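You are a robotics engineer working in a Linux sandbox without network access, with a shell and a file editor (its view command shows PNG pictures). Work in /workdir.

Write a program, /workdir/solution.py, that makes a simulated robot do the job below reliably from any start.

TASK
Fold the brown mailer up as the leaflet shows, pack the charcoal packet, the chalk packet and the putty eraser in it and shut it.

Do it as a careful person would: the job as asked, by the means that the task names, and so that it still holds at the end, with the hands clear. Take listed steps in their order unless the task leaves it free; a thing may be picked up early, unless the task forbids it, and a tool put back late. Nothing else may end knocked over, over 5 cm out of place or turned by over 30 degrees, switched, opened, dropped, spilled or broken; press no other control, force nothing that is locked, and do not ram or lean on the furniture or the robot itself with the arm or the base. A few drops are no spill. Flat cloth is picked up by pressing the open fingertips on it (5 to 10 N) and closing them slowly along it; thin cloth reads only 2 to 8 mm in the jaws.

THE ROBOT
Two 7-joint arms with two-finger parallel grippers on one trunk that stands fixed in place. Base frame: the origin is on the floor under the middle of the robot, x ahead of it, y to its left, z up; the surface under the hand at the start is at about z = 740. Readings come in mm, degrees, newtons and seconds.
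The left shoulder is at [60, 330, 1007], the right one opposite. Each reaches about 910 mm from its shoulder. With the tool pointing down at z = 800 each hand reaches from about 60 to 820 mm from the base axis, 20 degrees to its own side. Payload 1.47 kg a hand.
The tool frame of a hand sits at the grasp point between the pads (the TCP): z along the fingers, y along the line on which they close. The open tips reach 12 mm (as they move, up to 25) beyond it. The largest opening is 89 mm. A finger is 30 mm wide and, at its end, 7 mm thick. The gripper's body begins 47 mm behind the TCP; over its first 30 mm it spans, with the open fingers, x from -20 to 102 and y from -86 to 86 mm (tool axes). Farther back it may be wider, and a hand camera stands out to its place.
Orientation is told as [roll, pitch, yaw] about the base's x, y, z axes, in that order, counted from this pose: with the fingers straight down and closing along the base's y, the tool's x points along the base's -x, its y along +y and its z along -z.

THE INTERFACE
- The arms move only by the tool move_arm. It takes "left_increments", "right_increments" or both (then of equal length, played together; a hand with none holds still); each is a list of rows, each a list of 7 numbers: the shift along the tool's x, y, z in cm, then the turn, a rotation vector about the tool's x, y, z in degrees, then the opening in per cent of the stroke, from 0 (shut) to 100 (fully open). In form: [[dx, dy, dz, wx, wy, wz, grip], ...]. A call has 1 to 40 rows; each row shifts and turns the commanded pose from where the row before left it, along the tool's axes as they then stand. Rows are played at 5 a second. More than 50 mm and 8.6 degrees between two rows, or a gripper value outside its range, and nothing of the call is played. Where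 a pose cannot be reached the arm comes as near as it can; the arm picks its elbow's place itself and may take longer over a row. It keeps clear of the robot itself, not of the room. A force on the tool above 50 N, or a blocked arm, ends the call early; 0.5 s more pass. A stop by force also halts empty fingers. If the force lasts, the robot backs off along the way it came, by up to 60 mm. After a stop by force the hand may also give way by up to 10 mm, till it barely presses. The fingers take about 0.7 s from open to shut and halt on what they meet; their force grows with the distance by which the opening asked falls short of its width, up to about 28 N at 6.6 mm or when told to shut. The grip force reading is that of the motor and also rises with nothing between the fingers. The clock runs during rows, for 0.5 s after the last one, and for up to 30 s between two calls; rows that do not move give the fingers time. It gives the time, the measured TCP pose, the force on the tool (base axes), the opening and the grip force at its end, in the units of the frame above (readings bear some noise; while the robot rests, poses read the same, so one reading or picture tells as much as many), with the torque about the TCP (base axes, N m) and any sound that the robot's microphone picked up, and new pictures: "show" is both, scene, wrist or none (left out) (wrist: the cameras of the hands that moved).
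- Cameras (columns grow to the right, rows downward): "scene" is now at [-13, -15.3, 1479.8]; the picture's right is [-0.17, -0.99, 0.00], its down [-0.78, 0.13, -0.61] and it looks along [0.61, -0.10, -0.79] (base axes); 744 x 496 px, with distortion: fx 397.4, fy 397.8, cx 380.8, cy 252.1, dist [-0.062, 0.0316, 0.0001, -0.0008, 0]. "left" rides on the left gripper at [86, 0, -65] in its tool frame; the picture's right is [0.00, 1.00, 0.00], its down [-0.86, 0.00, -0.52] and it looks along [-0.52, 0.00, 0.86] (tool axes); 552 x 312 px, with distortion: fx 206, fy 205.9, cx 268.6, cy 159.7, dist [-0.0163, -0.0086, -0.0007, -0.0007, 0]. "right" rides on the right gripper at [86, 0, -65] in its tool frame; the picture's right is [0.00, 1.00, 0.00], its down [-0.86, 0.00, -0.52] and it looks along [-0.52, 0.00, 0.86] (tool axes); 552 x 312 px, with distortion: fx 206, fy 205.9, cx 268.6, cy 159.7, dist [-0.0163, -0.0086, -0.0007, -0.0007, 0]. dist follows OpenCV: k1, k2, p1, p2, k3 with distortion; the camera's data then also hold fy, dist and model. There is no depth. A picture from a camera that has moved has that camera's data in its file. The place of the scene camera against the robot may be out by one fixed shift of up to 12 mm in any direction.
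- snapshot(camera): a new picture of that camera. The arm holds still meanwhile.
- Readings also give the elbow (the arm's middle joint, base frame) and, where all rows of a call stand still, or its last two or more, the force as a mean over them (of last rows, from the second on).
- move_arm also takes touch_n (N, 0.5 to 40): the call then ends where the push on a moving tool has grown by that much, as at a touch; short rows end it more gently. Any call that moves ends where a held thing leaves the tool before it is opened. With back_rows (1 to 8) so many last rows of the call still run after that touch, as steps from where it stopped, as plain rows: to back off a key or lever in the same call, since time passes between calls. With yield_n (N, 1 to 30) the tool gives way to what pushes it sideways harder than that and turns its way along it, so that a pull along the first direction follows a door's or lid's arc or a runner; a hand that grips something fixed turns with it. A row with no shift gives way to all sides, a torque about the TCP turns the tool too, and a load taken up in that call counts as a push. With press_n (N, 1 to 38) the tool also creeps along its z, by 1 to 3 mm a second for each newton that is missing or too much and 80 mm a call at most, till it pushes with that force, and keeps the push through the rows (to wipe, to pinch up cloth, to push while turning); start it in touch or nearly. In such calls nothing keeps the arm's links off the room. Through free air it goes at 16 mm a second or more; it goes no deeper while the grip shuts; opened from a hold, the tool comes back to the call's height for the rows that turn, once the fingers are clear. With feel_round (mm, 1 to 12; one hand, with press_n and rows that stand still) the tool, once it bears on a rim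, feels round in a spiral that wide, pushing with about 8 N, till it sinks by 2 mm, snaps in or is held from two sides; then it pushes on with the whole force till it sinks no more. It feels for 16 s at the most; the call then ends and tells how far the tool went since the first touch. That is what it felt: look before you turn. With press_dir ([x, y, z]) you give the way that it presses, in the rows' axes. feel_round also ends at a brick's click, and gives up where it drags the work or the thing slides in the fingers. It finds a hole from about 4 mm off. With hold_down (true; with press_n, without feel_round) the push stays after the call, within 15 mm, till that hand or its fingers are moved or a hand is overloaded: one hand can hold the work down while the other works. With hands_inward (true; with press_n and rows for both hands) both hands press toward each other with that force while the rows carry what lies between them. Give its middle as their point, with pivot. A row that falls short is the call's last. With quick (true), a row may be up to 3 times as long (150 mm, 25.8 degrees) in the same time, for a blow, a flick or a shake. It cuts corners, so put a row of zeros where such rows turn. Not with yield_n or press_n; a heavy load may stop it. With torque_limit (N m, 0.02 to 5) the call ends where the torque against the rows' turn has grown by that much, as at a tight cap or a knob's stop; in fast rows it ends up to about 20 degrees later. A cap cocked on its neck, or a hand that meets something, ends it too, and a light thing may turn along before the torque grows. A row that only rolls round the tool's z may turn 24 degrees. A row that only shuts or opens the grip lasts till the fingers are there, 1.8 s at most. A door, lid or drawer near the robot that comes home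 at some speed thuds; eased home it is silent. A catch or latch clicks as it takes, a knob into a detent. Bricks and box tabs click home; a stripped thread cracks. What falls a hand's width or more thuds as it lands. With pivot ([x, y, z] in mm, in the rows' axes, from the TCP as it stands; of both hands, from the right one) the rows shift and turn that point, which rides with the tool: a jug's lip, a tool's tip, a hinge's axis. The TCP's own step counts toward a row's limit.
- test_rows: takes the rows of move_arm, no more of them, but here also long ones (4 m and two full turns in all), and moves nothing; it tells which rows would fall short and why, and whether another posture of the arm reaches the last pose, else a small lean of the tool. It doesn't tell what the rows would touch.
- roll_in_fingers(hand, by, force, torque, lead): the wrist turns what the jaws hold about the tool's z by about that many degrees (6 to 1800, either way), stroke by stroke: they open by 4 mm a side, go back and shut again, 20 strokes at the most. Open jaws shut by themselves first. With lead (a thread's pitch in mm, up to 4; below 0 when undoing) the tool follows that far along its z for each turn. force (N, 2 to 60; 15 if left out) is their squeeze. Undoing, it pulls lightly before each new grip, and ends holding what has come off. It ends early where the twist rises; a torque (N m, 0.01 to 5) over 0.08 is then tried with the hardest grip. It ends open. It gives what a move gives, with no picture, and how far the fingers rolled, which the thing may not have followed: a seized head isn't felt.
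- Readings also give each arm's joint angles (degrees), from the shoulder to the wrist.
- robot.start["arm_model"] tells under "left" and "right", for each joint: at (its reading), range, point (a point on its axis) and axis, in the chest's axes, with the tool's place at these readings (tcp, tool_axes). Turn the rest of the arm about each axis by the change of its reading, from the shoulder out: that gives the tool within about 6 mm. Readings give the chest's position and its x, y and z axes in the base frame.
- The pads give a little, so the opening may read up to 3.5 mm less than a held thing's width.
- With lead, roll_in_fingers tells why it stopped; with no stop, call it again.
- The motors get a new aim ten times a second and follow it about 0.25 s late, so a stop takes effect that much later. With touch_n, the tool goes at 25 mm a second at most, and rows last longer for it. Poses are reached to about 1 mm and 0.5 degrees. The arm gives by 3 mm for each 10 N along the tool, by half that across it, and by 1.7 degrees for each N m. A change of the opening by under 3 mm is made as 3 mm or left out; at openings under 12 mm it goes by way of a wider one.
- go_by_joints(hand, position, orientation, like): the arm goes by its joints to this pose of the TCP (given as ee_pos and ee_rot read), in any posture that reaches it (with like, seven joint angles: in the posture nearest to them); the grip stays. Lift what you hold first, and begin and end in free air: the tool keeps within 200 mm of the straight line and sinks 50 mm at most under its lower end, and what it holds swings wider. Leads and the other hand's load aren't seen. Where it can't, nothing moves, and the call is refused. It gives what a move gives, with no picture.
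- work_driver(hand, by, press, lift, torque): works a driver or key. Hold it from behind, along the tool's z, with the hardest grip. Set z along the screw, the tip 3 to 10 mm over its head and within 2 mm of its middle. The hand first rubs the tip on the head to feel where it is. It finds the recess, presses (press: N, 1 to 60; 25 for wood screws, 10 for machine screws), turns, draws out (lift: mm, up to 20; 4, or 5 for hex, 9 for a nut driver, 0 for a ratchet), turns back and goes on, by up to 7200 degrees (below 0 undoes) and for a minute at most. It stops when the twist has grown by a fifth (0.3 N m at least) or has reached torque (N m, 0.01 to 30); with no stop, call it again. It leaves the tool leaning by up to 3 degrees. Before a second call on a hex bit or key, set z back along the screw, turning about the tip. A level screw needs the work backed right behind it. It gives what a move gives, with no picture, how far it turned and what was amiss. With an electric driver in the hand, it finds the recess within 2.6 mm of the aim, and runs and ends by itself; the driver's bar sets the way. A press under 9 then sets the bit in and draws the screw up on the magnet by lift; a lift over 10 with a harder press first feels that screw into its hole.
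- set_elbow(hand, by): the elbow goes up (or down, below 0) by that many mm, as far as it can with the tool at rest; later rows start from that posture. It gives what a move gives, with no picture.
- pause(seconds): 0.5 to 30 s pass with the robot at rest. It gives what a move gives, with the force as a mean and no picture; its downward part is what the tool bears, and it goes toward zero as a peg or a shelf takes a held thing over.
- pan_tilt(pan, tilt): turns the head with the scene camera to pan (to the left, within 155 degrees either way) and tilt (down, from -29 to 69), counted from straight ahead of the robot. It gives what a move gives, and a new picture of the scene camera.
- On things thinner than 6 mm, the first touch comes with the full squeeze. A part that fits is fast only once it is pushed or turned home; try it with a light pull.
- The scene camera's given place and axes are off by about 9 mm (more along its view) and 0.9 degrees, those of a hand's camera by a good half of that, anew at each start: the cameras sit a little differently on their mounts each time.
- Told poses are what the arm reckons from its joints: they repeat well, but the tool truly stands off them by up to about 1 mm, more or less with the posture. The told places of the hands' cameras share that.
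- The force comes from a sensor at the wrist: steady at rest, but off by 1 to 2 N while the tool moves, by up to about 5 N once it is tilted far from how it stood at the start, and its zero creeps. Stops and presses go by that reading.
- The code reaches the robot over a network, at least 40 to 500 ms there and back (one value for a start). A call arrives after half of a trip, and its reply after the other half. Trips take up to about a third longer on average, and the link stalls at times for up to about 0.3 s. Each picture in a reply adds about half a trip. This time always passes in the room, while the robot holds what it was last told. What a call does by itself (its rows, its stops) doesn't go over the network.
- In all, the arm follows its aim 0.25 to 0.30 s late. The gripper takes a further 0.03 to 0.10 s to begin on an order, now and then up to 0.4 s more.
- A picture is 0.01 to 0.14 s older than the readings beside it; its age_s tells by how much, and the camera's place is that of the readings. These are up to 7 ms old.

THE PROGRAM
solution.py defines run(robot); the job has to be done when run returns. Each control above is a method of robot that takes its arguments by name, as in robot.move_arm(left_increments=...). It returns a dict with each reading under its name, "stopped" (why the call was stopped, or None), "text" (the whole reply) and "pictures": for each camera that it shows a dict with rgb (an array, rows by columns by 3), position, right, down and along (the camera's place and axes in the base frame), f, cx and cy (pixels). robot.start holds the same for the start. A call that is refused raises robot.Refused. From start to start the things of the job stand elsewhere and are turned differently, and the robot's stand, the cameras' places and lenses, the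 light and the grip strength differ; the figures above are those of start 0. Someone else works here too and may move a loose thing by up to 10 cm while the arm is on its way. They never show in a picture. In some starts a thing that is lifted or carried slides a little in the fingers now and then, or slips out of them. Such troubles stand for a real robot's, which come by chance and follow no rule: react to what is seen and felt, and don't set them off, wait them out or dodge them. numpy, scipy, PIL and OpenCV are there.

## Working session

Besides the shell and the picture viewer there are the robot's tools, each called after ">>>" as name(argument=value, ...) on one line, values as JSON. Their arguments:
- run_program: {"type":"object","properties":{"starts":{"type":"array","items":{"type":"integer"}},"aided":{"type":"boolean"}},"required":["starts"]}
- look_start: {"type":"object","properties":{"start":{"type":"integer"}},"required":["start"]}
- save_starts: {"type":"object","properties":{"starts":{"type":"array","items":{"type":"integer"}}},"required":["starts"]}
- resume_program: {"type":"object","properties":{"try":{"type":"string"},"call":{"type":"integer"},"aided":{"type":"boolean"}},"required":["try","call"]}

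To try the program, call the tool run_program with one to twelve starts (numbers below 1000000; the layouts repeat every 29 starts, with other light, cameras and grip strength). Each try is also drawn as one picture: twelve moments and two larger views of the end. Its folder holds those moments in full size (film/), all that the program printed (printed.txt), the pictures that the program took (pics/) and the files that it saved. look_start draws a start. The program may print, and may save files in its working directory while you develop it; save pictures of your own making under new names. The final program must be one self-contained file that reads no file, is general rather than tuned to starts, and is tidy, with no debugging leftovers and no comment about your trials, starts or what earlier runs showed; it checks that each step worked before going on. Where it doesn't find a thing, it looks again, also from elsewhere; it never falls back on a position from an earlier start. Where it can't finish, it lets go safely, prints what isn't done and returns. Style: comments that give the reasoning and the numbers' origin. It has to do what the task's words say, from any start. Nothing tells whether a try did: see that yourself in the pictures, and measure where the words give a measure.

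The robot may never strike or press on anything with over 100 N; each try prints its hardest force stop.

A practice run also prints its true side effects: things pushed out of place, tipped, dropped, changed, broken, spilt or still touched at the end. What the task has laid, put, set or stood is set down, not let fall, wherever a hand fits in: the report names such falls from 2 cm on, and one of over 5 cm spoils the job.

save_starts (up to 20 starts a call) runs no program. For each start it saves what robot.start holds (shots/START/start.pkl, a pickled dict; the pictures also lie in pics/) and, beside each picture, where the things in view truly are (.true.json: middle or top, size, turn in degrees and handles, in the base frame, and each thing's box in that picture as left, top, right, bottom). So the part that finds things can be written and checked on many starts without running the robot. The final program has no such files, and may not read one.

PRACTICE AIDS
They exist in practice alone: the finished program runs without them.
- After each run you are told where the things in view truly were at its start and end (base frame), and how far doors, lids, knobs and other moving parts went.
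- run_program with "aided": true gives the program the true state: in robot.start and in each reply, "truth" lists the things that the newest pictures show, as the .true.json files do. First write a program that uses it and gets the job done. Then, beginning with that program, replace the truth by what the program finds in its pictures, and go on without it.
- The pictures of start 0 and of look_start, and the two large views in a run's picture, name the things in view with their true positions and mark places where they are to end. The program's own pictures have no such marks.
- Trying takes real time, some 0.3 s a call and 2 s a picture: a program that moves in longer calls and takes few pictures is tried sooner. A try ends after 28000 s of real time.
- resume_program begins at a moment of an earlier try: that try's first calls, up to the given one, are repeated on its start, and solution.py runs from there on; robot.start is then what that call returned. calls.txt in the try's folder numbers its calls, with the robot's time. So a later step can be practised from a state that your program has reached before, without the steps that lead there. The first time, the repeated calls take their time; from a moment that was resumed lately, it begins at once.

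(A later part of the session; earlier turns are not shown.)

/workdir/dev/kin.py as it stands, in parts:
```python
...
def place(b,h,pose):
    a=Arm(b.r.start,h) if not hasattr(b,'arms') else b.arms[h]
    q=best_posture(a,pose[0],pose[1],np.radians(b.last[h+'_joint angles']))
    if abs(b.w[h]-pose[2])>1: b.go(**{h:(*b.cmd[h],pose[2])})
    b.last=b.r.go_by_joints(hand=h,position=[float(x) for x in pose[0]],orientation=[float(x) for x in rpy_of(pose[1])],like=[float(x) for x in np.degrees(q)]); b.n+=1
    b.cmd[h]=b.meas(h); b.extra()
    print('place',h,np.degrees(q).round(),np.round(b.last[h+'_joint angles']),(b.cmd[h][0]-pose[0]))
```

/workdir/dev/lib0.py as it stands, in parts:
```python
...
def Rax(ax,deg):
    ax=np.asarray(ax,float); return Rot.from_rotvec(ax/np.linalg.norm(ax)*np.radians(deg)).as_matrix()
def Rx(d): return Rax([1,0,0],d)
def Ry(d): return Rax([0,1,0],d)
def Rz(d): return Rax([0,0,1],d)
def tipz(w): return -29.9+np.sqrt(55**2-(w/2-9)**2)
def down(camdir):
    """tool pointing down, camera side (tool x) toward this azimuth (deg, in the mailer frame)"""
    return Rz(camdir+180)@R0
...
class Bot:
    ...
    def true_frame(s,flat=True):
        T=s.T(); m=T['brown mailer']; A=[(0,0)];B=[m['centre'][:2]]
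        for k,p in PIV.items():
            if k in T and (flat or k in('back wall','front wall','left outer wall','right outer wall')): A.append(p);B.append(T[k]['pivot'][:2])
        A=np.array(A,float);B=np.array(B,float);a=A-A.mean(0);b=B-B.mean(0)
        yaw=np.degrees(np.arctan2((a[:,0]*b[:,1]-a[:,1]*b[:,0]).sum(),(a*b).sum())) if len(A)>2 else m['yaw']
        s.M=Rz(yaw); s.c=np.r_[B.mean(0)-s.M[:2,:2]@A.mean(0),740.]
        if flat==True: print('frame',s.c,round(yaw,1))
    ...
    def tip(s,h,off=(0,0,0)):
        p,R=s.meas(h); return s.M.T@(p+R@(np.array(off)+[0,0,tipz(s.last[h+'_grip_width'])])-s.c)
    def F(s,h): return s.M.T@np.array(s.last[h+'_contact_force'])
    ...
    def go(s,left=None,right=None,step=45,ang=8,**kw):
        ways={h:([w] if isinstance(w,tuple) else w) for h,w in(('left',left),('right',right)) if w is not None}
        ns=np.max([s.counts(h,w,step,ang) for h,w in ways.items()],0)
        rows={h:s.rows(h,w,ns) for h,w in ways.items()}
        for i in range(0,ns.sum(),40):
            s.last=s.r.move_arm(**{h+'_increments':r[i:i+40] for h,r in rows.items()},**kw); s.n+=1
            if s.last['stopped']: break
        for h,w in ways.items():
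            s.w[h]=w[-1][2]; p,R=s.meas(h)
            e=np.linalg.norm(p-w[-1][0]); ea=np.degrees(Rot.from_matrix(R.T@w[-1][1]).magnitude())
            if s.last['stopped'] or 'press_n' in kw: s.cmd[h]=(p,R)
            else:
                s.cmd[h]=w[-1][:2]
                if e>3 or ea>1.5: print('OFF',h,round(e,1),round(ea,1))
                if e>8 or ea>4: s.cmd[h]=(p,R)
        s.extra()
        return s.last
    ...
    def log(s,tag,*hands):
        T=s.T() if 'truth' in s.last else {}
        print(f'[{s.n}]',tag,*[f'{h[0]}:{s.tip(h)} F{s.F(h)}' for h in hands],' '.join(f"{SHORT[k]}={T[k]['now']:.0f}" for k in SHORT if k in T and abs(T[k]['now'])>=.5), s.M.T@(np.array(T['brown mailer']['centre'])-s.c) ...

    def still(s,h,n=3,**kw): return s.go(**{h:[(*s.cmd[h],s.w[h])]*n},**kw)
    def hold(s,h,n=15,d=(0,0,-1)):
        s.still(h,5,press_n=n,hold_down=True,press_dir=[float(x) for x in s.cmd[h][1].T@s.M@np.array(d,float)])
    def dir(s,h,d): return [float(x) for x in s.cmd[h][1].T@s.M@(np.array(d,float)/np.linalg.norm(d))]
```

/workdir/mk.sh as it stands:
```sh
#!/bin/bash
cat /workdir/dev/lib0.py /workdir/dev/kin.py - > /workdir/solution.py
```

>>> run_program(starts=[27], aided=true)

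```text
start 27: the program ran to its end; ended at 29 s after 12 calls; force stops 0; side effects: mailer is still touched; picture: runs/019_start27/film.png
truly, at the start (base frame, mm): brown mailer middle [489.0, 147.0, 741.0], turned -90.0 degrees; charcoal packet middle [591.0, -275.0, 757.0], turned -101.0 degrees; brown mailer inside top [493.0, 147.0, 743.0], turned -90.0 degrees; chalk packet middle [507.0, -254.0, 757.0], turned -104.0 degrees; putty eraser middle [428.0, -234.0, 757.0], turned -107.0 degrees; brown mailer back wall middle [577.0, 147.0, 741.0], turned to -0.0 degrees (shut 90.0, open 0.0); brown mailer left back ear middle [575.0, 260.0, 741.0], turned to 0.0 degrees (shut 90.0, open 0.0); brown mailer left outer wall middle [489.0, 277.0, 741.0], turned to -0.0 degrees (shut 90.0, open 0.0); brown mailer lid middle [663.0, 147.0, 741.0], turned to -0.0 degrees (shut 90.0, open 0.0); brown mailer left lid wing middle [662.0, 256.0, 741.0], turned to 0.0 degrees (shut 90.0, open 0.0); brown mailer left wall top middle [489.0, 317.0, 741.0], turned to 0.0 degrees (shut 90.0, open 0.0); brown mailer front wall middle [401.0, 147.0, 741.0], turned to -0.0 degrees (shut 90.0, open 0.0); brown mailer right back ear middle [575.0, 35.0, 741.0], turned to 0.0 degrees (shut 90.0, open 0.0); brown mailer left front ear middle [402.0, 260.0, 741.0], turned to -0.0 degrees (shut 90.0, open 0.0); brown mailer right outer wall middle [488.0, 17.0, 741.0], turned to -0.0 degrees (shut 90.0, open 0.0); brown mailer left inner wall middle [489.0, 356.0, 741.0], turned to 0.0 degrees (shut 90.0, open 0.0)
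truly, at the end (base frame, mm): brown mailer middle [501.0, 149.0, 741.0], turned -89.0 degrees; charcoal packet middle [591.0, -275.0, 757.0], turned -101.0 degrees; brown mailer inside top [505.0, 149.0, 743.0], turned -89.0 degrees; chalk packet middle [507.0, -254.0, 757.0], turned -104.0 degrees; putty eraser middle [428.0, -234.0, 757.0], turned -107.0 degrees; brown mailer front wall middle [413.0, 147.0, 742.0], turned to 0.0 degrees (shut 90.0, open 0.0); brown mailer back wall middle [589.0, 150.0, 741.0], turned to 0.0 degrees (shut 90.0, open 0.0); brown mailer right front ear middle [417.0, 34.0, 742.0], turned to 0.0 degrees (shut 90.0, open 0.0); brown mailer left outer wall middle [498.0, 279.0, 742.0], turned to 0.0 degrees (shut 90.0, open 0.0); brown mailer right outer wall middle [504.0, 19.0, 742.0], turned to 0.0 degrees (shut 90.0, open 0.0); brown mailer left back ear middle [585.0, 263.0, 742.0], turned to 0.0 degrees (shut 90.0, open 0.0); brown mailer left front ear middle [412.0, 260.0, 742.0], turned to 0.0 degrees (shut 90.0, open 0.0); brown mailer left wall top middle [498.0, 318.0, 742.0], turned to 0.0 degrees (shut 90.0, open 0.0); brown mailer right back ear middle [590.0, 38.0, 742.0], turned to 0.0 degrees (shut 90.0, open 0.0); brown mailer right wall top middle [504.0, -21.0, 742.0], turned to 0.0 degrees (shut 90.0, open 0.0); brown mailer lid middle [675.0, 152.0, 741.0], turned to -0.0 degrees (shut 90.0, open 0.0)
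truly, parts that move: brown mailer back wall turns from 90 (shut) to 0 (open) degrees: -0 at the start, -0 to -0 on the way, 0 at the end; brown mailer left back ear turns from 90 (shut) to 0 (open) degrees: 0 at the start, 0 to 0 on the way, 0 at the end; brown mailer left outer wall turns from 90 (shut) to 0 (open) degrees: -0 at the start, -0 to -0 on the way, 0 at the end; brown mailer lid turns from 90 (shut) to 0 (open) degrees: -0 at the start, -0 to -0 on the way, -0 at the end; brown mailer left lid wing turns from 90 (shut) to 0 (open) degrees: 0 at the start, 0 to 0 on the way, 0 at the end; brown mailer left wall top turns from 90 (shut) to 0 (open) degrees: 0 at the start, 0 to 0 on the way, 0 at the end; brown mailer front wall turns from 90 (shut) to 0 (open) degrees: -0 at the start, -0 to -0 on the way, 0 at the end; brown mailer right back ear turns from 90 (shut) to 0 (open) degrees: 0 at the start, 0 to 0 on the way, 0 at the end
frame [488.7 147.2 740. ] -90.1
place left [  99.  -37.  -97.  132.   19.   45. -104.] [  98.  -39.  -97.  132.   17.   44. -102.] [ 0.2  0.3 -0.1]
[5] hold l:[-0.2 14.1 14.2] F[-0.9 -1.8  6.3]  [0.2 0.3 1. ]
place right [ 21.  20.  34. 111. -19.  51. 155.] [ 21.  20.  35. 111. -19.  51. 155.] [-0.4 -0.4  0.4]
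   > stopped in row 7 (right hand): the force on the tool changed
[  27.8 -132.6   -0.4] [0.1 0.2 0.7]
[  27.4 -132.8   -0.3] [0.1 0.  0.3]
[12] up l:[-1.7 17.  14.1] F[-0.8  2.4  6.7]  [-1.8 12.3  1. ]
[ 27.9 -85.   37.5] [ 0.  -0.2  0.2]
```

```bash
cd /workdir; ./mk.sh <<'E'
def run(robot):
    b=Bot(robot); b.M=Rz(-90.1); b.c=np.array([488.7,147.2,740]); b.w={'left':0,'right':88.9}
    s=np.sign(down(0)[1,1]); off=(0,-44.4*s,0); U=28
    def trial(tag,R,w,off,dz,fw,v0):
        P=lambda t,R=R:b.P(t,R,w,off)
        b.go(right=[P([U,-133,25]),P([U,-133,5])],show='both'); b.true_frame(2)
        b.go(right=P([U,-131,3]))
        b.go(right=P([U,-131,-4]),touch_n=1.5,step=1.5); z=b.tip('right',off)[2]+dz
        print(tag,z)
        def lg():
            T=b.T(); print('  ',b.tip('right',off),b.F('right'),T.get('front wall',{}).get('now'),(b.M.T@(np.array(T['brown mailer']['centre'])-b.c)) if 'brown mailer' in T else '')
            return T.get('front wall',{}).get('now',0)
        b.go(right=P([U,v0,z]),step=4,show='wrist'); lg()
        for k in range(1,9):
            b.go(right=P([U,v0+k*3*fw,z+3*k]),show='wrist')
            if lg()<.5 and k>2: break
        b.go(right=P([U,-135,40]))
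    trial('pad4',Rx(4)@down(0),88.9,off,0,.8,-121)
E
python3 - <<'E'
import json;print(open('/workdir/runs/019_start27/calls.txt').read())
E
```

```text
1 1.6 s move_arm
2 3.5 s go_by_joints
3 5.3 s move_arm
4 7.1 s move_arm
5 9.4 s move_arm
6 16.2 s go_by_joints
7 18.1 s move_arm
8 20.2 s move_arm
9 21.2 s move_arm
10 22.5 s move_arm
11 26.9 s move_arm
12 28.3 s move_arm
```

>>> resume_program(try="019_start27", call=7, aided=true)

```text
start 27: the program ran to its end; ended at 33 s after 13 calls; force stops 0; side effects: mailer is still touched; picture: runs/020_start27/film.png
truly, at the start (base frame, mm): brown mailer middle [489.0, 147.0, 741.0], turned -90.0 degrees; charcoal packet middle [591.0, -275.0, 757.0], turned -101.0 degrees; brown mailer inside top [493.0, 147.0, 743.0], turned -90.0 degrees; chalk packet middle [507.0, -254.0, 757.0], turned -104.0 degrees; putty eraser middle [428.0, -234.0, 757.0], turned -107.0 degrees; brown mailer back wall middle [577.0, 147.0, 741.0], turned to -0.0 degrees (shut 90.0, open 0.0); brown mailer left back ear middle [575.0, 260.0, 741.0], turned to 0.0 degrees (shut 90.0, open 0.0); brown mailer left outer wall middle [489.0, 277.0, 741.0], turned to -0.0 degrees (shut 90.0, open 0.0); brown mailer lid middle [663.0, 147.0, 741.0], turned to -0.0 degrees (shut 90.0, open 0.0); brown mailer left lid wing middle [662.0, 256.0, 741.0], turned to 0.0 degrees (shut 90.0, open 0.0); brown mailer left wall top middle [489.0, 317.0, 741.0], turned to 0.0 degrees (shut 90.0, open 0.0); brown mailer front wall middle [401.0, 147.0, 741.0], turned to -0.0 degrees (shut 90.0, open 0.0); brown mailer right back ear middle [575.0, 35.0, 741.0], turned to 0.0 degrees (shut 90.0, open 0.0); brown mailer left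 front ear middle [402.0, 260.0, 741.0], turned to -0.0 degrees (shut 90.0, open 0.0); brown mailer right outer wall middle [488.0, 17.0, 741.0], turned to -0.0 degrees (shut 90.0, open 0.0); brown mailer left inner wall middle [489.0, 356.0, 741.0], turned to 0.0 degrees (shut 90.0, open 0.0)
truly, at the end (base frame, mm): brown mailer middle [496.0, 148.0, 741.0], turned -89.0 degrees; charcoal packet middle [591.0, -275.0, 757.0], turned -101.0 degrees; brown mailer inside top [500.0, 148.0, 743.0], turned -89.0 degrees; chalk packet middle [507.0, -254.0, 757.0], turned -104.0 degrees; putty eraser middle [428.0, -234.0, 757.0], turned -107.0 degrees; brown mailer front wall middle [408.0, 147.0, 742.0], turned to 0.5 degrees (shut 90.0, open 0.0); brown mailer back wall middle [584.0, 149.0, 741.0], turned to -0.0 degrees (shut 90.0, open 0.0); brown mailer right front ear middle [410.0, 34.0, 742.0], turned to 0.0 degrees (shut 90.0, open 0.0); brown mailer left outer wall middle [494.0, 278.0, 742.0], turned to 0.0 degrees (shut 90.0, open 0.0); brown mailer left back ear middle [581.0, 262.0, 742.0], turned to 0.0 degrees (shut 90.0, open 0.0); brown mailer left front ear middle [408.0, 260.0, 742.0], turned to 0.0 degrees (shut 90.0, open 0.0); brown mailer right outer wall middle [497.0, 18.0, 742.0], turned to 0.0 degrees (shut 90.0, open 0.0); brown mailer left wall top middle [494.0, 318.0, 742.0], turned to 0.0 degrees (shut 90.0, open 0.0); brown mailer right back ear middle [583.0, 36.0, 742.0], turned to 0.0 degrees (shut 90.0, open 0.0); brown mailer lid middle [670.0, 150.0, 741.0], turned to 0.0 degrees (shut 90.0, open 0.0); brown mailer right wall top middle [497.0, -22.0, 742.0], turned to 0.0 degrees (shut 90.0, open 0.0)
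truly, parts that move: brown mailer back wall turns from 90 (shut) to 0 (open) degrees: -0 at the start, -0 to -0 on the way, -0 at the end; brown mailer left back ear turns from 90 (shut) to 0 (open) degrees: 0 at the start, 0 to 0 on the way, 0 at the end; brown mailer left outer wall turns from 90 (shut) to 0 (open) degrees: -0 at the start, -0 to -0 on the way, 0 at the end; brown mailer lid turns from 90 (shut) to 0 (open) degrees: -0 at the start, -0 to -0 on the way, 0 at the end; brown mailer left lid wing turns from 90 (shut) to 0 (open) degrees: 0 at the start, 0 to 0 on the way, 0 at the end; brown mailer left wall top turns from 90 (shut) to 0 (open) degrees: 0 at the start, 0 to 0 on the way, 0 at the end; brown mailer front wall turns from 90 (shut) to 0 (open) degrees: -0 at the start, -0 to 4.9 on the way, 0.5 at the end; brown mailer right back ear turns from 90 (shut) to 0 (open) degrees: 0 at the start, 0 to 0 on the way, 0 at the end
   > stopped in row 5 (right hand): the force on the tool changed
pad4 -0.5847801330927495
   [  28.1 -122.4   -0.6] [ 0.7 -2.4  0.9] 0.0 [-0.7  2.2  1. ]
   [  28.2 -120.8    1.6] [ 0.8 -3.4 -0.1] 1.3 [-0.7  3.2  1. ]
OFF right 3.2 0.3
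   [  28.5 -119.     3.9] [ 0.7 -3.6 -0.5] 3.3 [-0.7  5.2  1. ]
OFF right 4.0 0.3
   [  28.9 -117.1    6.2] [ 0.9 -4.3 -0.8] 4.9 [-0.7  7.2  1. ]
   [  28.5 -111.3   11.4] [0.1 0.  0.1] 0.5 [-0.7  7.2  1. ]
   [  28.  -108.5   14.6] [0.  0.  0.1] 0.5 [-0.7  7.2  1. ]
   [  27.7 -106.4   17.7] [0.2 0.  0.1] 0.5 [-0.7  7.2  1. ]
   [  28.  -104.3   20.1] [0.2 0.1 0.3] 0.5 [-0.7  7.2  1. ]
   [  28.4 -101.1   22.7] [0.1 0.  0.1] 0.5 [-0.7  7.2  1. ]
```

```bash
cd /workdir
./mk.sh <<'E'
def run(robot):
    b=Bot(robot); b.true_frame(); b.w={'left':0,'right':0}
    def trial(h,tag,R,w,off,edge,inw,fw,pre,keys,n=9,dz=6):
        edge=np.array(edge,float); inw=np.array(inw,float); Z=np.array([0,0,1.])
        P=lambda t,R=R:b.P(t,R,w,off)
        place(b,h,P(edge-8*inw+120*Z))
        b.go(**{h:[P(edge-8*inw+50*Z),P(edge-8*inw+5*Z)]},show='both'); b.true_frame(2)
        b.go(**{h:P(edge-7*inw+3*Z)})
        b.go(**{h:P(edge-7*inw-4*Z)},touch_n=1.5,step=1.5); z=b.tip(h,off)[2]
        print(tag,z)
        def lg():
            T=b.T(); a=[T.get(k,{}).get('now',0) for k in keys]; print('  ',b.tip(h,off),b.F(h),a,(b.M.T@(np.array(T['brown mailer']['centre'])-b.c))[:2] if 'brown mailer' in T else '')
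            return sum(a)
        b.go(**{h:P(edge+pre*inw+z*Z)},step=4,show='both'); lg(); m=0
        for k in range(1,n):
            b.go(**{h:P(edge+(pre+k*dz*fw)*inw+(z+dz*k)*Z)},step=4,show='both'); a=lg()
            if a<m: break
            m=a
        b.go(**{h:P(edge-10*inw+(dz*k+20)*Z)},show='both'); lg()
    RL=Ry(-50)@down(0)
    place(b,'left',b.P([-40,0,150],RL,0))
    b.go(left=b.P([0,0,7+15*.77],RL,0)); b.hold('left',12); b.still('left',8,press_n=12,hold_down=True,press_dir=b.dir('left',[0,0,-1])); b.log('hold','left')
    s=np.sign(down(0)[1,1])
    trial('right','tuck',Rx(-4)@down(0),88.9,(0,44.4*s,0),(0,291,0),(0,-1,0),.4,6,['back wall','lid','tuck flap'],12,8)
    b.go(right=b.P([250,200,250],down(0),88.9))
    s=np.sign(down(-90)[0,1])
    trial('right','side',Ry(4)@down(-90),88.9,(0,44.4*s,0),(244.7,28,0),(-1,0,0),.5,5,['right outer wall','right wall top','right inner wall'],10,6)
E
```

```text
(no output)
```

>>> resume_program(try="016_start27", call=7, aided=true)

```text
start 27: the program crashed; ended at 29 s after 4 calls; force stops 0; side effects: mailer is still touched; picture: runs/021_start27/film.png
truly, at the start (base frame, mm): brown mailer middle [489.0, 147.0, 741.0], turned -90.0 degrees; charcoal packet middle [591.0, -275.0, 757.0], turned -101.0 degrees; brown mailer inside top [493.0, 147.0, 743.0], turned -90.0 degrees; chalk packet middle [507.0, -254.0, 757.0], turned -104.0 degrees; putty eraser middle [428.0, -234.0, 757.0], turned -107.0 degrees; brown mailer back wall middle [577.0, 147.0, 741.0], turned to -0.0 degrees (shut 90.0, open 0.0); brown mailer left back ear middle [575.0, 260.0, 741.0], turned to 0.0 degrees (shut 90.0, open 0.0); brown mailer left outer wall middle [489.0, 277.0, 741.0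], turned to -0.0 degrees (shut 90.0, open 0.0); brown mailer lid middle [663.0, 147.0, 741.0], turned to -0.0 degrees (shut 90.0, open 0.0); brown mailer left lid wing middle [662.0, 256.0, 741.0], turned to 0.0 degrees (shut 90.0, open 0.0); brown mailer left wall top middle [489.0, 317.0, 741.0], turned to 0.0 degrees (shut 90.0, open 0.0); brown mailer front wall middle [401.0, 147.0, 741.0], turned to -0.0 degrees (shut 90.0, open 0.0); brown mailer right back ear middle [575.0, 35.0, 741.0], turned to 0.0 degrees (shut 90.0, open 0.0); brown mailer left front ear middle [402.0, 260.0, 741.0], turned to -0.0 degrees (shut 90.0, open 0.0); brown mailer right outer wall middle [488.0, 17.0, 741.0], turned to -0.0 degrees (shut 90.0, open 0.0); brown mailer left inner wall middle [489.0, 356.0, 741.0], turned to 0.0 degrees (shut 90.0, open 0.0)
truly, at the end (base frame, mm): brown mailer middle [428.0, 145.0, 741.0], turned -87.0 degrees; charcoal packet middle [591.0, -275.0, 757.0], turned -101.0 degrees; brown mailer inside top [432.0, 145.0, 743.0], turned -87.0 degrees; chalk packet middle [507.0, -254.0, 757.0], turned -104.0 degrees; putty eraser middle [428.0, -234.0, 757.0], turned -107.0 degrees; brown mailer front wall middle [341.0, 140.0, 742.0], turned to 0.0 degrees (shut 90.0, open 0.0); brown mailer back wall middle [516.0, 150.0, 741.0], turned to -0.0 degrees (shut 90.0, open 0.0); brown mailer left outer wall middle [420.0, 275.0, 742.0], turned to 0.0 degrees (shut 90.0, open 0.0); brown mailer left back ear middle [508.0, 263.0, 742.0], turned to 0.0 degrees (shut 90.0, open 0.0); brown mailer left front ear middle [335.0, 253.0, 742.0], turned to 0.0 degrees (shut 90.0, open 0.0); brown mailer right outer wall middle [436.0, 15.0, 742.0], turned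 to 0.0 degrees (shut 90.0, open 0.0); brown mailer left wall top middle [418.0, 315.0, 742.0], turned to 0.0 degrees (shut 90.0, open 0.0); brown mailer right back ear middle [521.0, 38.0, 742.0], turned to 0.0 degrees (shut 90.0, open 0.0); brown mailer right front ear middle [349.0, 28.0, 742.0], turned to 0.0 degrees (shut 90.0, open 0.0); brown mailer lid middle [602.0, 156.0, 742.0], turned to 0.0 degrees (shut 90.0, open 0.0); brown mailer right inner wall middle [441.0, -63.0, 742.0], turned to 0.1 degrees (shut 90.0, open 0.0)
truly, parts that move: brown mailer back wall turns from 90 (shut) to 0 (open) degrees: -0 at the start, -0 to -0 on the way, -0 at the end; brown mailer left back ear turns from 90 (shut) to 0 (open) degrees: 0 at the start, 0 to 0 on the way, 0 at the end; brown mailer left outer wall turns from 90 (shut) to 0 (open) degrees: -0 at the start, -0 to -0 on the way, 0 at the end; brown mailer lid turns from 90 (shut) to 0 (open) degrees: -0 at the start, -0 to -0 on the way, 0 at the end; brown mailer left lid wing turns from 90 (shut) to 0 (open) degrees: 0 at the start, 0 to 0 on the way, 0 at the end; brown mailer left wall top turns from 90 (shut) to 0 (open) degrees: 0 at the start, 0 to 0 on the way, 0 at the end; brown mailer front wall turns from 90 (shut) to 0 (open) degrees: -0 at the start, -0 to -0 on the way, 0 at the end; brown mailer right back ear turns from 90 (shut) to 0 (open) degrees: 0 at the start, 0 to 0 on the way, 0 at the end
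frame [428.  145.3 740. ] -86.6
place left [ 75. -42. -78. 150.  15.  38. -99.] [ 75. -42. -78. 150.  15.  38. -98.] [-0.2  0.1 -0.7]
[4] hold l:[ 0.2  0.1 13.9] F[-2.1 -2.  13. ]  [ 0.3 -0.   1. ]
Traceback (most recent call last):
  File "solution.py", line 159, in run
    trial('right','tuck',Rx(-4)@down(0),88.9,(0,44.4*s,0),(0,291,0),(0,-1,0),.4,6,['back wall','lid','tuck flap'],12,8)
    ~~~~~^^^^^^^^^^^^^^^^^^^^^^^^^^^^^^^^^^^^^^^^^^^^^^^^^^^^^^^^^^^^^^^^^^^^^^^^^^^^^^^^^^^^^^^^^^^^^^^^^^^^^^^^^^^^^^
  File "solution.py", line 141, in trial
    place(b,h,P(edge-8*inw+120*Z))
    ~~~~~^^^^^^^^^^^^^^^^^^^^^^^^^
  File "solution.py", line 131, in place
    q=best_posture(a,pose[0],pose[1],np.radians(b.last[h+'_joint angles']))
  File "solution.py", line 128, in best_posture
    return min(S,key=lambda q:posture_cost(a,q)+0.05*np.abs(q-now).sum())
ValueError: min() iterable argument is empty
```

```bash
cd /workdir; python3 - <<'E'
t=open('solution.py').read(); r=t[t.index('def run'):]
r=r[:r.index("    RL=Ry(-50)")]+'''    RL=Ry(50)@down(180)
    place(b,'right',b.P([40,0,150],RL,0))
    b.go(right=b.P([0,0,7+15*.77],RL,0)); b.hold('right',12); b.still('right',8,press_n=12,hold_down=True,press_dir=b.dir('right',[0,0,-1])); b.log('hold','right')
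    s=np.sign(down(180)[1,1])
    trial('left','tuck',Rx(-4)@down(180),88.9,(0,44.4*s,0),(0,291,0),(0,-1,0),.4,6,['back wall','lid','tuck flap'],12,8)
    b.go(left=b.P([-200,200,250],down(180),88.9))
    s=np.sign(down(-90)[0,1])
    trial('left','side',Ry(-4)@down(-90),88.9,(0,-44.4*s,0),(-244.7,28,0),(1,0,0),.5,5,['left outer wall','left wall top','left inner wall'],10,6)
'''
open('/tmp/run.py','w').write(r)
E
./mk.sh </tmp/run.py
```

```text
(no output)
```

>>> resume_program(try="016_start27", call=7, aided=true)

```text
start 27: the program ran to its end; ended at 85 s after 34 calls; force stops 0; side effects: mailer is still touched; picture: runs/022_start27/film.png
truly, at the start (base frame, mm): brown mailer middle [489.0, 147.0, 741.0], turned -90.0 degrees; charcoal packet middle [591.0, -275.0, 757.0], turned -101.0 degrees; brown mailer inside top [493.0, 147.0, 743.0], turned -90.0 degrees; chalk packet middle [507.0, -254.0, 757.0], turned -104.0 degrees; putty eraser middle [428.0, -234.0, 757.0], turned -107.0 degrees; brown mailer back wall middle [577.0, 147.0, 741.0], turned to -0.0 degrees (shut 90.0, open 0.0); brown mailer left back ear middle [575.0, 260.0, 741.0], turned to 0.0 degrees (shut 90.0, open 0.0); brown mailer left outer wall middle [489.0, 277.0, 741.0], turned to -0.0 degrees (shut 90.0, open 0.0); brown mailer lid middle [663.0, 147.0, 741.0], turned to -0.0 degrees (shut 90.0, open 0.0); brown mailer left lid wing middle [662.0, 256.0, 741.0], turned to 0.0 degrees (shut 90.0, open 0.0); brown mailer left wall top middle [489.0, 317.0, 741.0], turned to 0.0 degrees (shut 90.0, open 0.0); brown mailer front wall middle [401.0, 147.0, 741.0], turned to -0.0 degrees (shut 90.0, open 0.0); brown mailer right back ear middle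 [575.0, 35.0, 741.0], turned to 0.0 degrees (shut 90.0, open 0.0); brown mailer left front ear middle [402.0, 260.0, 741.0], turned to -0.0 degrees (shut 90.0, open 0.0); brown mailer right outer wall middle [488.0, 17.0, 741.0], turned to -0.0 degrees (shut 90.0, open 0.0); brown mailer left inner wall middle [489.0, 356.0, 741.0], turned to 0.0 degrees (shut 90.0, open 0.0)
truly, at the end (base frame, mm): brown mailer middle [419.0, 141.0, 741.0], turned -86.0 degrees; charcoal packet middle [591.0, -275.0, 757.0], turned -101.0 degrees; brown mailer inside top [423.0, 141.0, 743.0], turned -86.0 degrees; chalk packet middle [507.0, -254.0, 757.0], turned -104.0 degrees; putty eraser middle [428.0, -234.0, 757.0], turned -107.0 degrees; brown mailer back wall middle [507.0, 146.0, 741.0], turned to 0.0 degrees (shut 90.0, open 0.0); brown mailer left inner wall middle [405.0, 349.0, 747.0], turned to 9.7 degrees (shut 90.0, open 0.0); brown mailer front wall middle [331.0, 135.0, 742.0], turned to 0.0 degrees (shut 90.0, open 0.0); brown mailer left wall top middle [408.0, 310.0, 742.0], turned to -1.5 degrees (shut 90.0, open 0.0); brown mailer right outer wall middle [428.0, 11.0, 742.0], turned to 0.0 degrees (shut 90.0, open 0.0); brown mailer right back ear middle [513.0, 34.0, 742.0], turned to 0.0 degrees (shut 90.0, open 0.0); brown mailer left outer wall middle [410.0, 270.0, 742.0], turned to 0.1 degrees (shut 90.0, open 0.0); brown mailer right front ear middle [340.0, 22.0, 742.0], turned to 0.0 degrees (shut 90.0, open 0.0); brown mailer left back ear middle [498.0, 259.0, 742.0], turned to 0.0 degrees (shut 90.0, open 0.0); brown mailer right wall top middle [430.0, -29.0, 742.0], turned to -0.0 degrees (shut 90.0, open 0.0); brown mailer left front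 ear middle [325.0, 247.0, 742.0], turned to 0.0 degrees (shut 90.0, open 0.0)
truly, parts that move: brown mailer back wall turns from 90 (shut) to 0 (open) degrees: -0 at the start, -0 to 3.5 on the way, 0 at the end; brown mailer left back ear turns from 90 (shut) to 0 (open) degrees: 0 at the start, 0 to 0 on the way, 0 at the end; brown mailer left outer wall turns from 90 (shut) to 0 (open) degrees: -0 at the start, -0 to 1 on the way, 0.1 at the end; brown mailer lid turns from 90 (shut) to 0 (open) degrees: -0 at the start, -0 to 9.8 on the way, 0.3 at the end; brown mailer left lid wing turns from 90 (shut) to 0 (open) degrees: 0 at the start, 0 to 0 on the way, -0 at the end; brown mailer left wall top turns from 90 (shut) to 0 (open) degrees: 0 at the start, -1.5 to 14.3 on the way, -1.5 at the end; brown mailer front wall turns from 90 (shut) to 0 (open) degrees: -0 at the start, -0 to -0 on the way, 0 at the end; brown mailer right back ear turns from 90 (shut) to 0 (open) degrees: 0 at the start, 0 to 0 on the way, 0 at the end
frame [428.  145.3 740. ] -86.6
place right [-38.  54.  79. 131. -29.  13. -44.] [-38.  54.  78. 131. -28.  12. -45.] [-0.5  0.4  0.2]
[4] hold r:[-0.2  0.5 13.7] F[ 3.2 -2.5 12. ]  [-0.7  0.   1. ]
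place left [-18.  60.  62.  66. -48.  84. 130.] [-16.  58.  58.  66. -44.  82. 129.] [ 0.3 -0.1 -0. ]
   > stopped in row 4 (left hand): the force on the tool changed 
tuck 0.7151504833443596
OFF left 4.4 0.5
   [ -1.5 288.8   3.1] [-0.3  6.2  0. ] [0.2, 0.6, 0.0] [-0.6 -1.5]
OFF left 4.3 0.6
   [ -1.6 285.7  10.5] [-0.9  6.6  0. ] [0.9, 1.8, 0.7] [ 0.2 -4.6]
OFF left 4.7 0.6
   [ -1.4 282.3  20.2] [0.1 7.3 0.1] [1.8, 3.3, 1.8] [ 0.  -7.5]
OFF left 5.4 0.8
   [ -1.9 279.9  28.1] [0.1 7.8 0.5] [2.3, 4.8, 3.0] [-0.  -8.5]
OFF left 4.8 0.8
   [ -2.6 276.1  35.4] [-0.6  8.2  1. ] [2.7, 6.2, 4.3] [ -0.1 -10.5]
OFF left 6.2 1.0
   [ -2.5 274.   44.9] [-0.2  9.6  1.4] [2.8, 8.4, 6.7] [ -0.1 -10.5]
OFF left 6.4 1.0
   [ -2.8 271.   52.6] [-1.3  8.7  1.5] [3.5, 9.8, 7.5] [ -1.2 -11.5]
   [ -1.6 262.   57.7] [-0.4  0.  -0.3] [-0.0, 0.3, 0.3] [ -1.2 -11.5]
   [ -1.  300.8  75.9] [-0.5 -0.1  0.3] [-0.0, 0.3, 0.3] [ -1.2 -11.5]
place left [  76.  -43.  -77.  139.  -44.   60. -148.] [  76.  -42.  -77.  140.  -44.   60. -148.] [ 0.3  0.1 -0.1]
   > stopped in row 4 (left hand): the force on the tool changed 
side 0.48795065203910326
   [-241.9   28.6    0.6] [-5.1  0.8  0.3] [0.0, 0.0, 0.1] [1.2 0.7]
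   [-239.3   29.1    6.4] [-6.2  0.   0.7] [0.0, 2.2, 2.3] [3.2 0.5]
OFF left 3.6 0.4
   [-237.1   29.    12.8] [-7.2  1.6  0.9] [-0.0, 4.7, 4.9] [5.2 0.4]
OFF left 3.7 0.6
   [-234.    29.5   19. ] [-7.7  0.2  1.4] [-0.0, 6.9, 7.4] [7.3 1.3]
OFF left 4.8 0.6
   [-232.2   29.4   25. ] [-8.7  1.2  2.1] [-0.0, 9.3, 10.1] [7.3 1.3]
OFF left 5.0 0.7
   [-229.4   29.6   31.7] [-9.4  0.8  3.3] [-0.0, 11.8, 13.0] [7.3 1.3]
OFF left 4.5 0.8
   [-225.7   29.5   38.3] [-9.1  0.5  3.7] [-0.0, 13.8, 16.9] [7.3 1.3]
OFF left 3.9 0.6
   [-222.1   29.5   44. ] [-6.4  1.2  3.1] [-0.0, 14.1, 22.2] [7.3 1.3]
   [-217.5   29.2   49.6] [-4.4  0.9  2.1] [-0.0, 14.3, 27.9] [7.3 1.3]
   [-213.9   28.7   55.1] [-2.6  1.4  0.9] [1.0, 14.2, 30.8] [7.3 1.3]
   [-253.9   27.9   74.4] [-0.8  0.5  0.1] [0.1, -1.5, 9.7] [6.3 1.3]
```

```bash
cd /workdir
./mk.sh <<'E'
def run(robot):
    b=Bot(robot); b.true_frame()
    RL=Rax([-.35,-1,0],45)@down(0)
    place(b,'left',b.P([0,40,150],RL,0))
    b.go(left=b.P([28,30,7+15*.7],RL,0)); b.hold('left',28); b.still('left',5,press_n=28,hold_down=True,press_dir=b.dir('left',[0,0,-1])); b.log('hold','left')
    R=Rx(4)@down(0); s=np.sign(down(0)[1,1]); off=(0,-44.4*s,0); U=30; h='right'
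    P=lambda t,R=R:b.P(t,R,88.9,off)
    place(b,'right',P([U+30,-135,120]))
    b.go(right=[P([U,-133,60]),P([U,-133,6])],show='both'); b.true_frame(2)
    b.go(right=P([U,-130,3]))
    b.go(right=P([U,-130,-4]),touch_n=2,step=1.5); z=b.tip('right',off)[2]; print(z)
    def lg():
        T=b.T(); a=T['front wall']['now']; print('  ',b.tip(h,off),b.F(h),a,(b.M.T@(np.array(T['brown mailer']['centre'])-b.c))[:2] if 'brown mailer' in T else ''); return a
    b.go(right=[P([U,-130,z-.5]),P([U,-113,z-.5])],step=4,show='wrist'); lg(); m=0
    for a in range(5,50,5):
        r=72.5-11-a*.1; t=np.radians(a)
        b.go(right=P([U,-51.5-r*np.cos(t),z+r*np.sin(t)+.08*a]),step=3,show='wrist'); x=lg()
        if x<m: break
        m=x
    b.go(right=P(b.tip('right',off)+[0,-25,0]),show='wrist',step=5); lg()
E
sed -i "s/if e>3 or ea>1.5: print/if e>12 or ea>3: print/; s/if e>8 or ea>4: s.cmd/if 'out of reach' in s.last['text']: s.cmd/" dev/lib0.py solution.py
```

```text
(no output)
```

>>> run_program(starts=[27], aided=true)

```text
start 27: the program ran to its end; ended at 36 s after 20 calls; force stops 0; side effects: mailer is still touched; picture: runs/023_start27/film.png
truly, at the start (base frame, mm): brown mailer middle [489.0, 147.0, 741.0], turned -90.0 degrees; charcoal packet middle [591.0, -275.0, 757.0], turned -101.0 degrees; brown mailer inside top [493.0, 147.0, 743.0], turned -90.0 degrees; chalk packet middle [507.0, -254.0, 757.0], turned -104.0 degrees; putty eraser middle [428.0, -234.0, 757.0], turned -107.0 degrees; brown mailer back wall middle [577.0, 147.0, 741.0], turned to -0.0 degrees (shut 90.0, open 0.0); brown mailer left back ear middle [575.0, 260.0, 741.0], turned to 0.0 degrees (shut 90.0, open 0.0); brown mailer left outer wall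 middle [489.0, 277.0, 741.0], turned to -0.0 degrees (shut 90.0, open 0.0); brown mailer lid middle [663.0, 147.0, 741.0], turned to -0.0 degrees (shut 90.0, open 0.0); brown mailer left lid wing middle [662.0, 256.0, 741.0], turned to 0.0 degrees (shut 90.0, open 0.0); brown mailer left wall top middle [489.0, 317.0, 741.0], turned to 0.0 degrees (shut 90.0, open 0.0); brown mailer front wall middle [401.0, 147.0, 741.0], turned to -0.0 degrees (shut 90.0, open 0.0); brown mailer right back ear middle [575.0, 35.0, 741.0], turned to 0.0 degrees (shut 90.0, open 0.0); brown mailer left front ear middle [402.0, 260.0, 741.0], turned to -0.0 degrees (shut 90.0, open 0.0); brown mailer right outer wall middle [488.0, 17.0, 741.0], turned to -0.0 degrees (shut 90.0, open 0.0); brown mailer left inner wall middle [489.0, 356.0, 741.0], turned to 0.0 degrees (shut 90.0, open 0.0)
truly, at the end (base frame, mm): brown mailer middle [498.0, 147.0, 741.0], turned -90.0 degrees; charcoal packet middle [591.0, -275.0, 757.0], turned -101.0 degrees; brown mailer inside top [502.0, 147.0, 743.0], turned -90.0 degrees; chalk packet middle [507.0, -254.0, 757.0], turned -104.0 degrees; putty eraser middle [428.0, -234.0, 757.0], turned -107.0 degrees; brown mailer front wall middle [411.0, 147.0, 750.0], turned to 14.2 degrees (shut 90.0, open 0.0); brown mailer back wall middle [586.0, 147.0, 742.0], turned to 0.0 degrees (shut 90.0, open 0.0); brown mailer right front ear middle [412.0, 34.0, 750.0], turned to 0.0 degrees (shut 90.0, open 0.0); brown mailer right back ear middle [584.0, 34.0, 742.0], turned to 0.1 degrees (shut 90.0, open 0.0); brown mailer right outer wall middle [498.0, 17.0, 742.0], turned to 0.0 degrees (shut 90.0, open 0.0); brown mailer left back ear middle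 [584.0, 260.0, 742.0], turned to 0.1 degrees (shut 90.0, open 0.0); brown mailer lid middle [672.0, 147.0, 742.0], turned to -0.0 degrees (shut 90.0, open 0.0); brown mailer left outer wall middle [498.0, 277.0, 742.0], turned to 0.0 degrees (shut 90.0, open 0.0); brown mailer left front ear middle [412.0, 260.0, 750.0], turned to 0.0 degrees (shut 90.0, open 0.0); brown mailer right wall top middle [498.0, -23.0, 742.0], turned to 0.0 degrees (shut 90.0, open 0.0); brown mailer right lid wing middle [671.0, 38.0, 742.0], turned to 0.0 degrees (shut 90.0, open 0.0)
truly, parts that move: brown mailer back wall turns from 90 (shut) to 0 (open) degrees: -0 at the start, -0 to -0 on the way, 0 at the end; brown mailer left back ear turns from 90 (shut) to 0 (open) degrees: 0 at the start, 0 to 0.1 on the way, 0.1 at the end; brown mailer left outer wall turns from 90 (shut) to 0 (open) degrees: -0 at the start, -0 to -0 on the way, 0 at the end; brown mailer lid turns from 90 (shut) to 0 (open) degrees: -0 at the start, -0 to -0 on the way, -0 at the end; brown mailer left lid wing turns from 90 (shut) to 0 (open) degrees: 0 at the start, 0 to 0 on the way, 0 at the end; brown mailer left wall top turns from 90 (shut) to 0 (open) degrees: 0 at the start, 0 to 0 on the way, 0 at the end; brown mailer front wall turns from 90 (shut) to 0 (open) degrees: -0 at the start, -0 to 37.9 on the way, 14.2 at the end; brown mailer right back ear turns from 90 (shut) to 0 (open) degrees: 0 at the start, 0 to 0.1 on the way, 0.1 at the end
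frame [488.7 147.2 740. ] -90.1
place left [ 121.  -49. -105.  111.   -3.   60.  -77.] [ 120.  -50. -104.  111.   -4.   60.  -75.] [ 0.  -0.4 -0.1]
[5] hold l:[28.2 30.6 12.5] F[-7.  -8.6 27.5]  [0.2 0.3 1. ]
place right [ 21.  20.  34. 112. -18.  51. 155.] [ 20.  20.  35. 112. -19.  51. 155.] [-0.1 -0.5  0.3]
   > stopped in row 5 (right hand): the force on the tool changed
-0.5089838347357727
   [  28.7 -120.3   -0.5] [  1.5 -10.3   3.4] -0.0 [-0.2  4.5]
   [  29.1 -118.8    3.5] [ 0.3 -9.4 -0.3] 3.2 [-0.2  5.5]
   [  29.2 -118.2    9. ] [ 0.3 -9.3 -0.6] 7.6 [-0.2  5.5]
   [  29.3 -117.1   14.1] [ 0.8 -9.9 -0.6] 11.5 [-0.2  5.5]
   [  29.3 -116.    18.7] [  1.  -10.3  -0.7] 15.2 [-0.2  5.5]
   [  29.  -111.4   24.3] [-0.1 -8.7 -0.4] 19.6 [-0.2  8.5]
   [  28.7 -109.3   29.9] [  1.6 -10.2   0.9] 24.3 [-0.2  8.5]
   [  28.7 -106.7   34.6] [  2.2 -11.2   2.3] 28.6 [-0.2  8.5]
   [  28.8 -103.8   39.8] [  3.2 -12.    3.9] 33.1 [-0.2  8.5]
   [  28.5 -100.    44.7] [  4.4 -13.    6. ] 37.9 [-0.2  8.5]
   [  28.1 -124.2   44.1] [-0.   0.2  0.2] 14.2 [-0.2  8.5]
```

```bash
cd /workdir
cat > dev/model.py <<'E'
import numpy as np,cv2
exec(open('/workdir/dev/lib0.py').read().split('PIV=')[0])
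def mirror(p): return [(-u,v) for u,v in p][::-1]
def rect(u0,u1,v0,v1): return [(u0,v0),(u1,v0),(u1,v1),(u0,v1)]
EAR=[(89.9,54.8),(138,54.8),(138,107),(114,122.6),(89.9,122.6)]
WING=[(82,128.8),(103,132.7),(118,141),(133,154),(147,171),(147,196),(82,217)]
PAN={'base':(None,None,None,rect(-93.2,93.2,-51.5,51.5)),
 'F':('base',(0,-51.5),(-1,0,0),rect(-89.9,89.9,-124.3,-51.5)),'B':('base',(0,51.5),(1,0,0),rect(-89.9,89.9,51.5,124.5)),
 'Lid':('B',(0,124.5),(1,0,0),rect(-82,82,124.5,224)),'Tuck':('Lid',(0,224),(1,0,0),[(-78,224),(78,224),(78,276),(64,291),(-64,291),(-78,276)])}
for n,s in(('R',1),('L',-1)):
    m=(lambda p:p) if s>0 else mirror; ax=(0,-s,0)
    PAN[n+'Be']=('B',(s*89.9,0),ax,m(EAR)); PAN[n+'Fe']=('F',(s*89.9,0),ax,m([(u,-v) for u,v in EAR][::-1])); PAN[n+'W']=('Lid',(s*82,0),ax,m(WING))
    PAN[n+'O']=('base',(s*93.2,0),ax,m(rect(93.2,166.3,-53.2,53.2))); PAN[n+'T']=(n+'O',(s*166.3,0),ax,m(rect(166.3,173,-49.7,49.7)))
    PAN[n+'I']=(n+'T',(s*173,0),ax,m([(173,-49.7),(244.7,-46),(244.7,46),(173,49.7)]))
def frames(A):
    fr={}
    for k,(par,h,ax,poly) in PAN.items():
        if par is None: fr[k]=(np.eye(3),np.zeros(3)); continue
        R,t=fr[par]; Q=Rax(ax,A.get(k,0)); h=np.array([*h,1.5]); fr[k]=(R@Q,t+R@(h-Q@h))
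    return fr
def on(A,k,u,v,w=1.5): R,t=frames(A)[k]; return R@np.array([u,v,w])+t
def hexa(c,step=3.):
    c=np.array(c,float).reshape(2,2,2,3); n=[int(np.ceil(np.linalg.norm(np.diff(c,axis=i),axis=-1).max()/step))+1 for i in range(3)]
    g=np.stack(np.meshgrid(*[np.linspace(0,1,k) for k in n],indexing='ij'),-1).reshape(-1,3); g=g[((g==0)|(g==1)).any(1)]
    W=[np.stack([1-g[:,i],g[:,i]],1) for i in range(3)]
    return np.einsum('ni,nj,nk,ijkl->nl',*W,c)
def box(x0,x1,y0,y1,z0,z1,step=3.): return hexa([(x,y,z) for x in(x0,x1) for y in(y0,y1) for z in(z0,z1)],step)
def bar(p,q,r,x,step=4.):
    p=np.array(p,float);q=np.array(q,float);d=(q-p)/np.linalg.norm(q-p);n=np.array([-d[1],d[0]])*r
    return hexa([(xx,*(e+s*n)) for xx in(-x,x) for e in(p-d*r*.5,q+d*r*.5) for s in(-1,1)],step)
_H={}
def hand(w):
    w=round(w)
    if w in _H: return _H[w]
    g=w/2; tz=tipz(w); a=np.arcsin((g-9)/55); F={}
    piv=np.array([35+55*np.sin(a),-90.9+55*np.cos(a)]); b=a+np.radians(26); el=np.array([35+47*np.sin(b),-90.9+47*np.cos(b)+0]); el=np.array([np.interp(w,[0,35,60,89],[44,58,67,76]),np.interp(w,[0,35,60,89],[-39,-45,-52,-62])])
    pad=np.vstack([box(-15,15,g,g+6,tz-39,tz-4,2.5),box(-12,12,g,g+5,tz-4,tz,2)]); rib=box(-8,8,g+6,g+12,tz-39,tz-10)
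    link=np.vstack([bar((g+9,tz-43),piv,6,8),bar(piv,el,5.5,7),bar(el,(35,-85),5.5,7),bar((g+8,tz-43),(20,-76),6,13)])
    fl=np.array([1,-1,1])
    F['pad+'],F['pad-'],F['rib+'],F['rib-']=pad,pad*fl,rib,rib*fl; F['link']=np.vstack([link,link*fl])
    F['body']=np.vstack([hexa([(s*x,t*y,z) for s in(-1,1) for t in(-1,1) for x,y,z in((23,48,-45),(36,44,-150))],6),box(-55,-33,-16,16,-115,-78,5)])
    th=np.linspace(0,2*np.pi,40); F['wrist']=np.array([(45*np.cos(t),45*np.sin(t),z) for t in th for z in np.arange(-150,-270,-10)])
    Q=Ry(-31); F['cam']=np.vstack([box(-13,13,-13,13,-13,13,4)@Q.T+[88,0,-78],hexa([(x+dx,y,z+dz) for x,z in((36,-112),(80,-85)) for y in(-6,6) for dx,dz in((-2,4),(2,-4))],5)])
    _H[w]=F; return F
def pdist(P,poly):
    poly=np.array(poly,float); E=np.roll(poly,-1,0)-poly; D=P[:,None,:2]-poly
    t=np.clip((D*E).sum(-1)/(E*E).sum(-1),0,1); d=np.linalg.norm(D-t[...,None]*E,axis=-1).min(1)
    ins=((E[:,0]*D[...,1]-E[:,1]*D[...,0])>=0).all(1); h=np.abs(P[:,2]-1.5)-1.5
    return np.where(ins,np.maximum(h,-d),np.hypot(d,np.maximum(h,0)))
def cloud(tip,R,w,off=(0,0,0)):
    p=np.array(tip,float)-R@(np.array(off)+[0,0,tipz(w)]); return {k:v@R.T+p for k,v in hand(w).items()}
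def clear(A,C,lim=25):
    fr=frames(A); out={}
    for part,P in C.items():
        if P[:,2].min()<lim: out[part,'table']=P[:,2].min()
        for k,(R,t) in fr.items():
            L=(P-t)@R; q=np.array(PAN[k][3]); m=(np.abs(L[:,2]-1.5)<lim)&(L[:,:2]>q.min(0)-lim).all(1)&(L[:,:2]<q.max(0)+lim).all(1)
            if m.any():
                d=pdist(L[m],PAN[k][3]).min()
                if d<lim: out[part,k]=d
    return out
def hh(C1,C2):
    from scipy.spatial import cKDTree
    return cKDTree(np.vstack(list(C1.values()))).query(np.vstack(list(C2.values())))[0].min()
def show(c,lim=12): return ' '.join(f'{a}/{b}:{d:.0f}' for (a,b),d in sorted(c.items(),key=lambda x:x[1]) if d<lim)
def lean(az,deg,cam):
    "hand leaning toward azimuth az (its body on that side), camera side toward cam before leaning"
    a=np.radians(az); return Rax([-np.sin(a),np.cos(a),0],deg)@down(cam)
def draw(A,Cs,views=((0,0),(90,0),(0,90)),s=1.1,size=(400,330),c=(0,20,110)):
    ims=[]
    for az,el in views:
        V=Rx(el)@Rz(-az); im=np.full((size[1],size[0],3),255,np.uint8); f=lambda P:((((np.array(P)-c)@V.T)[:,[0,2]]*[s,-s])+np.array(size)/2).astype(np.int32)
        for C,col in zip(Cs,((255,150,150),(150,200,150))):
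            for x,y in f(np.vstack(list(C.values()))):
                if 0<=x<size[0] and 0<=y<size[1]: im[y,x]=col if 0 else np.array(col)*.7
        for k,(R,t) in frames(A).items(): cv2.polylines(im,[f(np.c_[PAN[k][3],np.full(len(PAN[k][3]),1.5)]@R.T+t)],True,(0,90,200),1,cv2.LINE_AA)
        ims.append(im)
    return np.hstack(ims)
E
cat > /tmp/t.py <<'E'
exec(open('/workdir/dev/model.py').read())
A=dict(F=76,B=76)
rows=[]
for w in (0,89):
    C=cloud((150,30,45),lean(0,45,0),w); rows.append(draw(A,[C],c=(100,20,110))); print(show(clear(A,C),25))
cv2.imwrite('/workdir/v.png',np.vstack(rows))
E
python3 /tmp/t.py
```

```text
pad-/RBe:9 rib-/RBe:20
```

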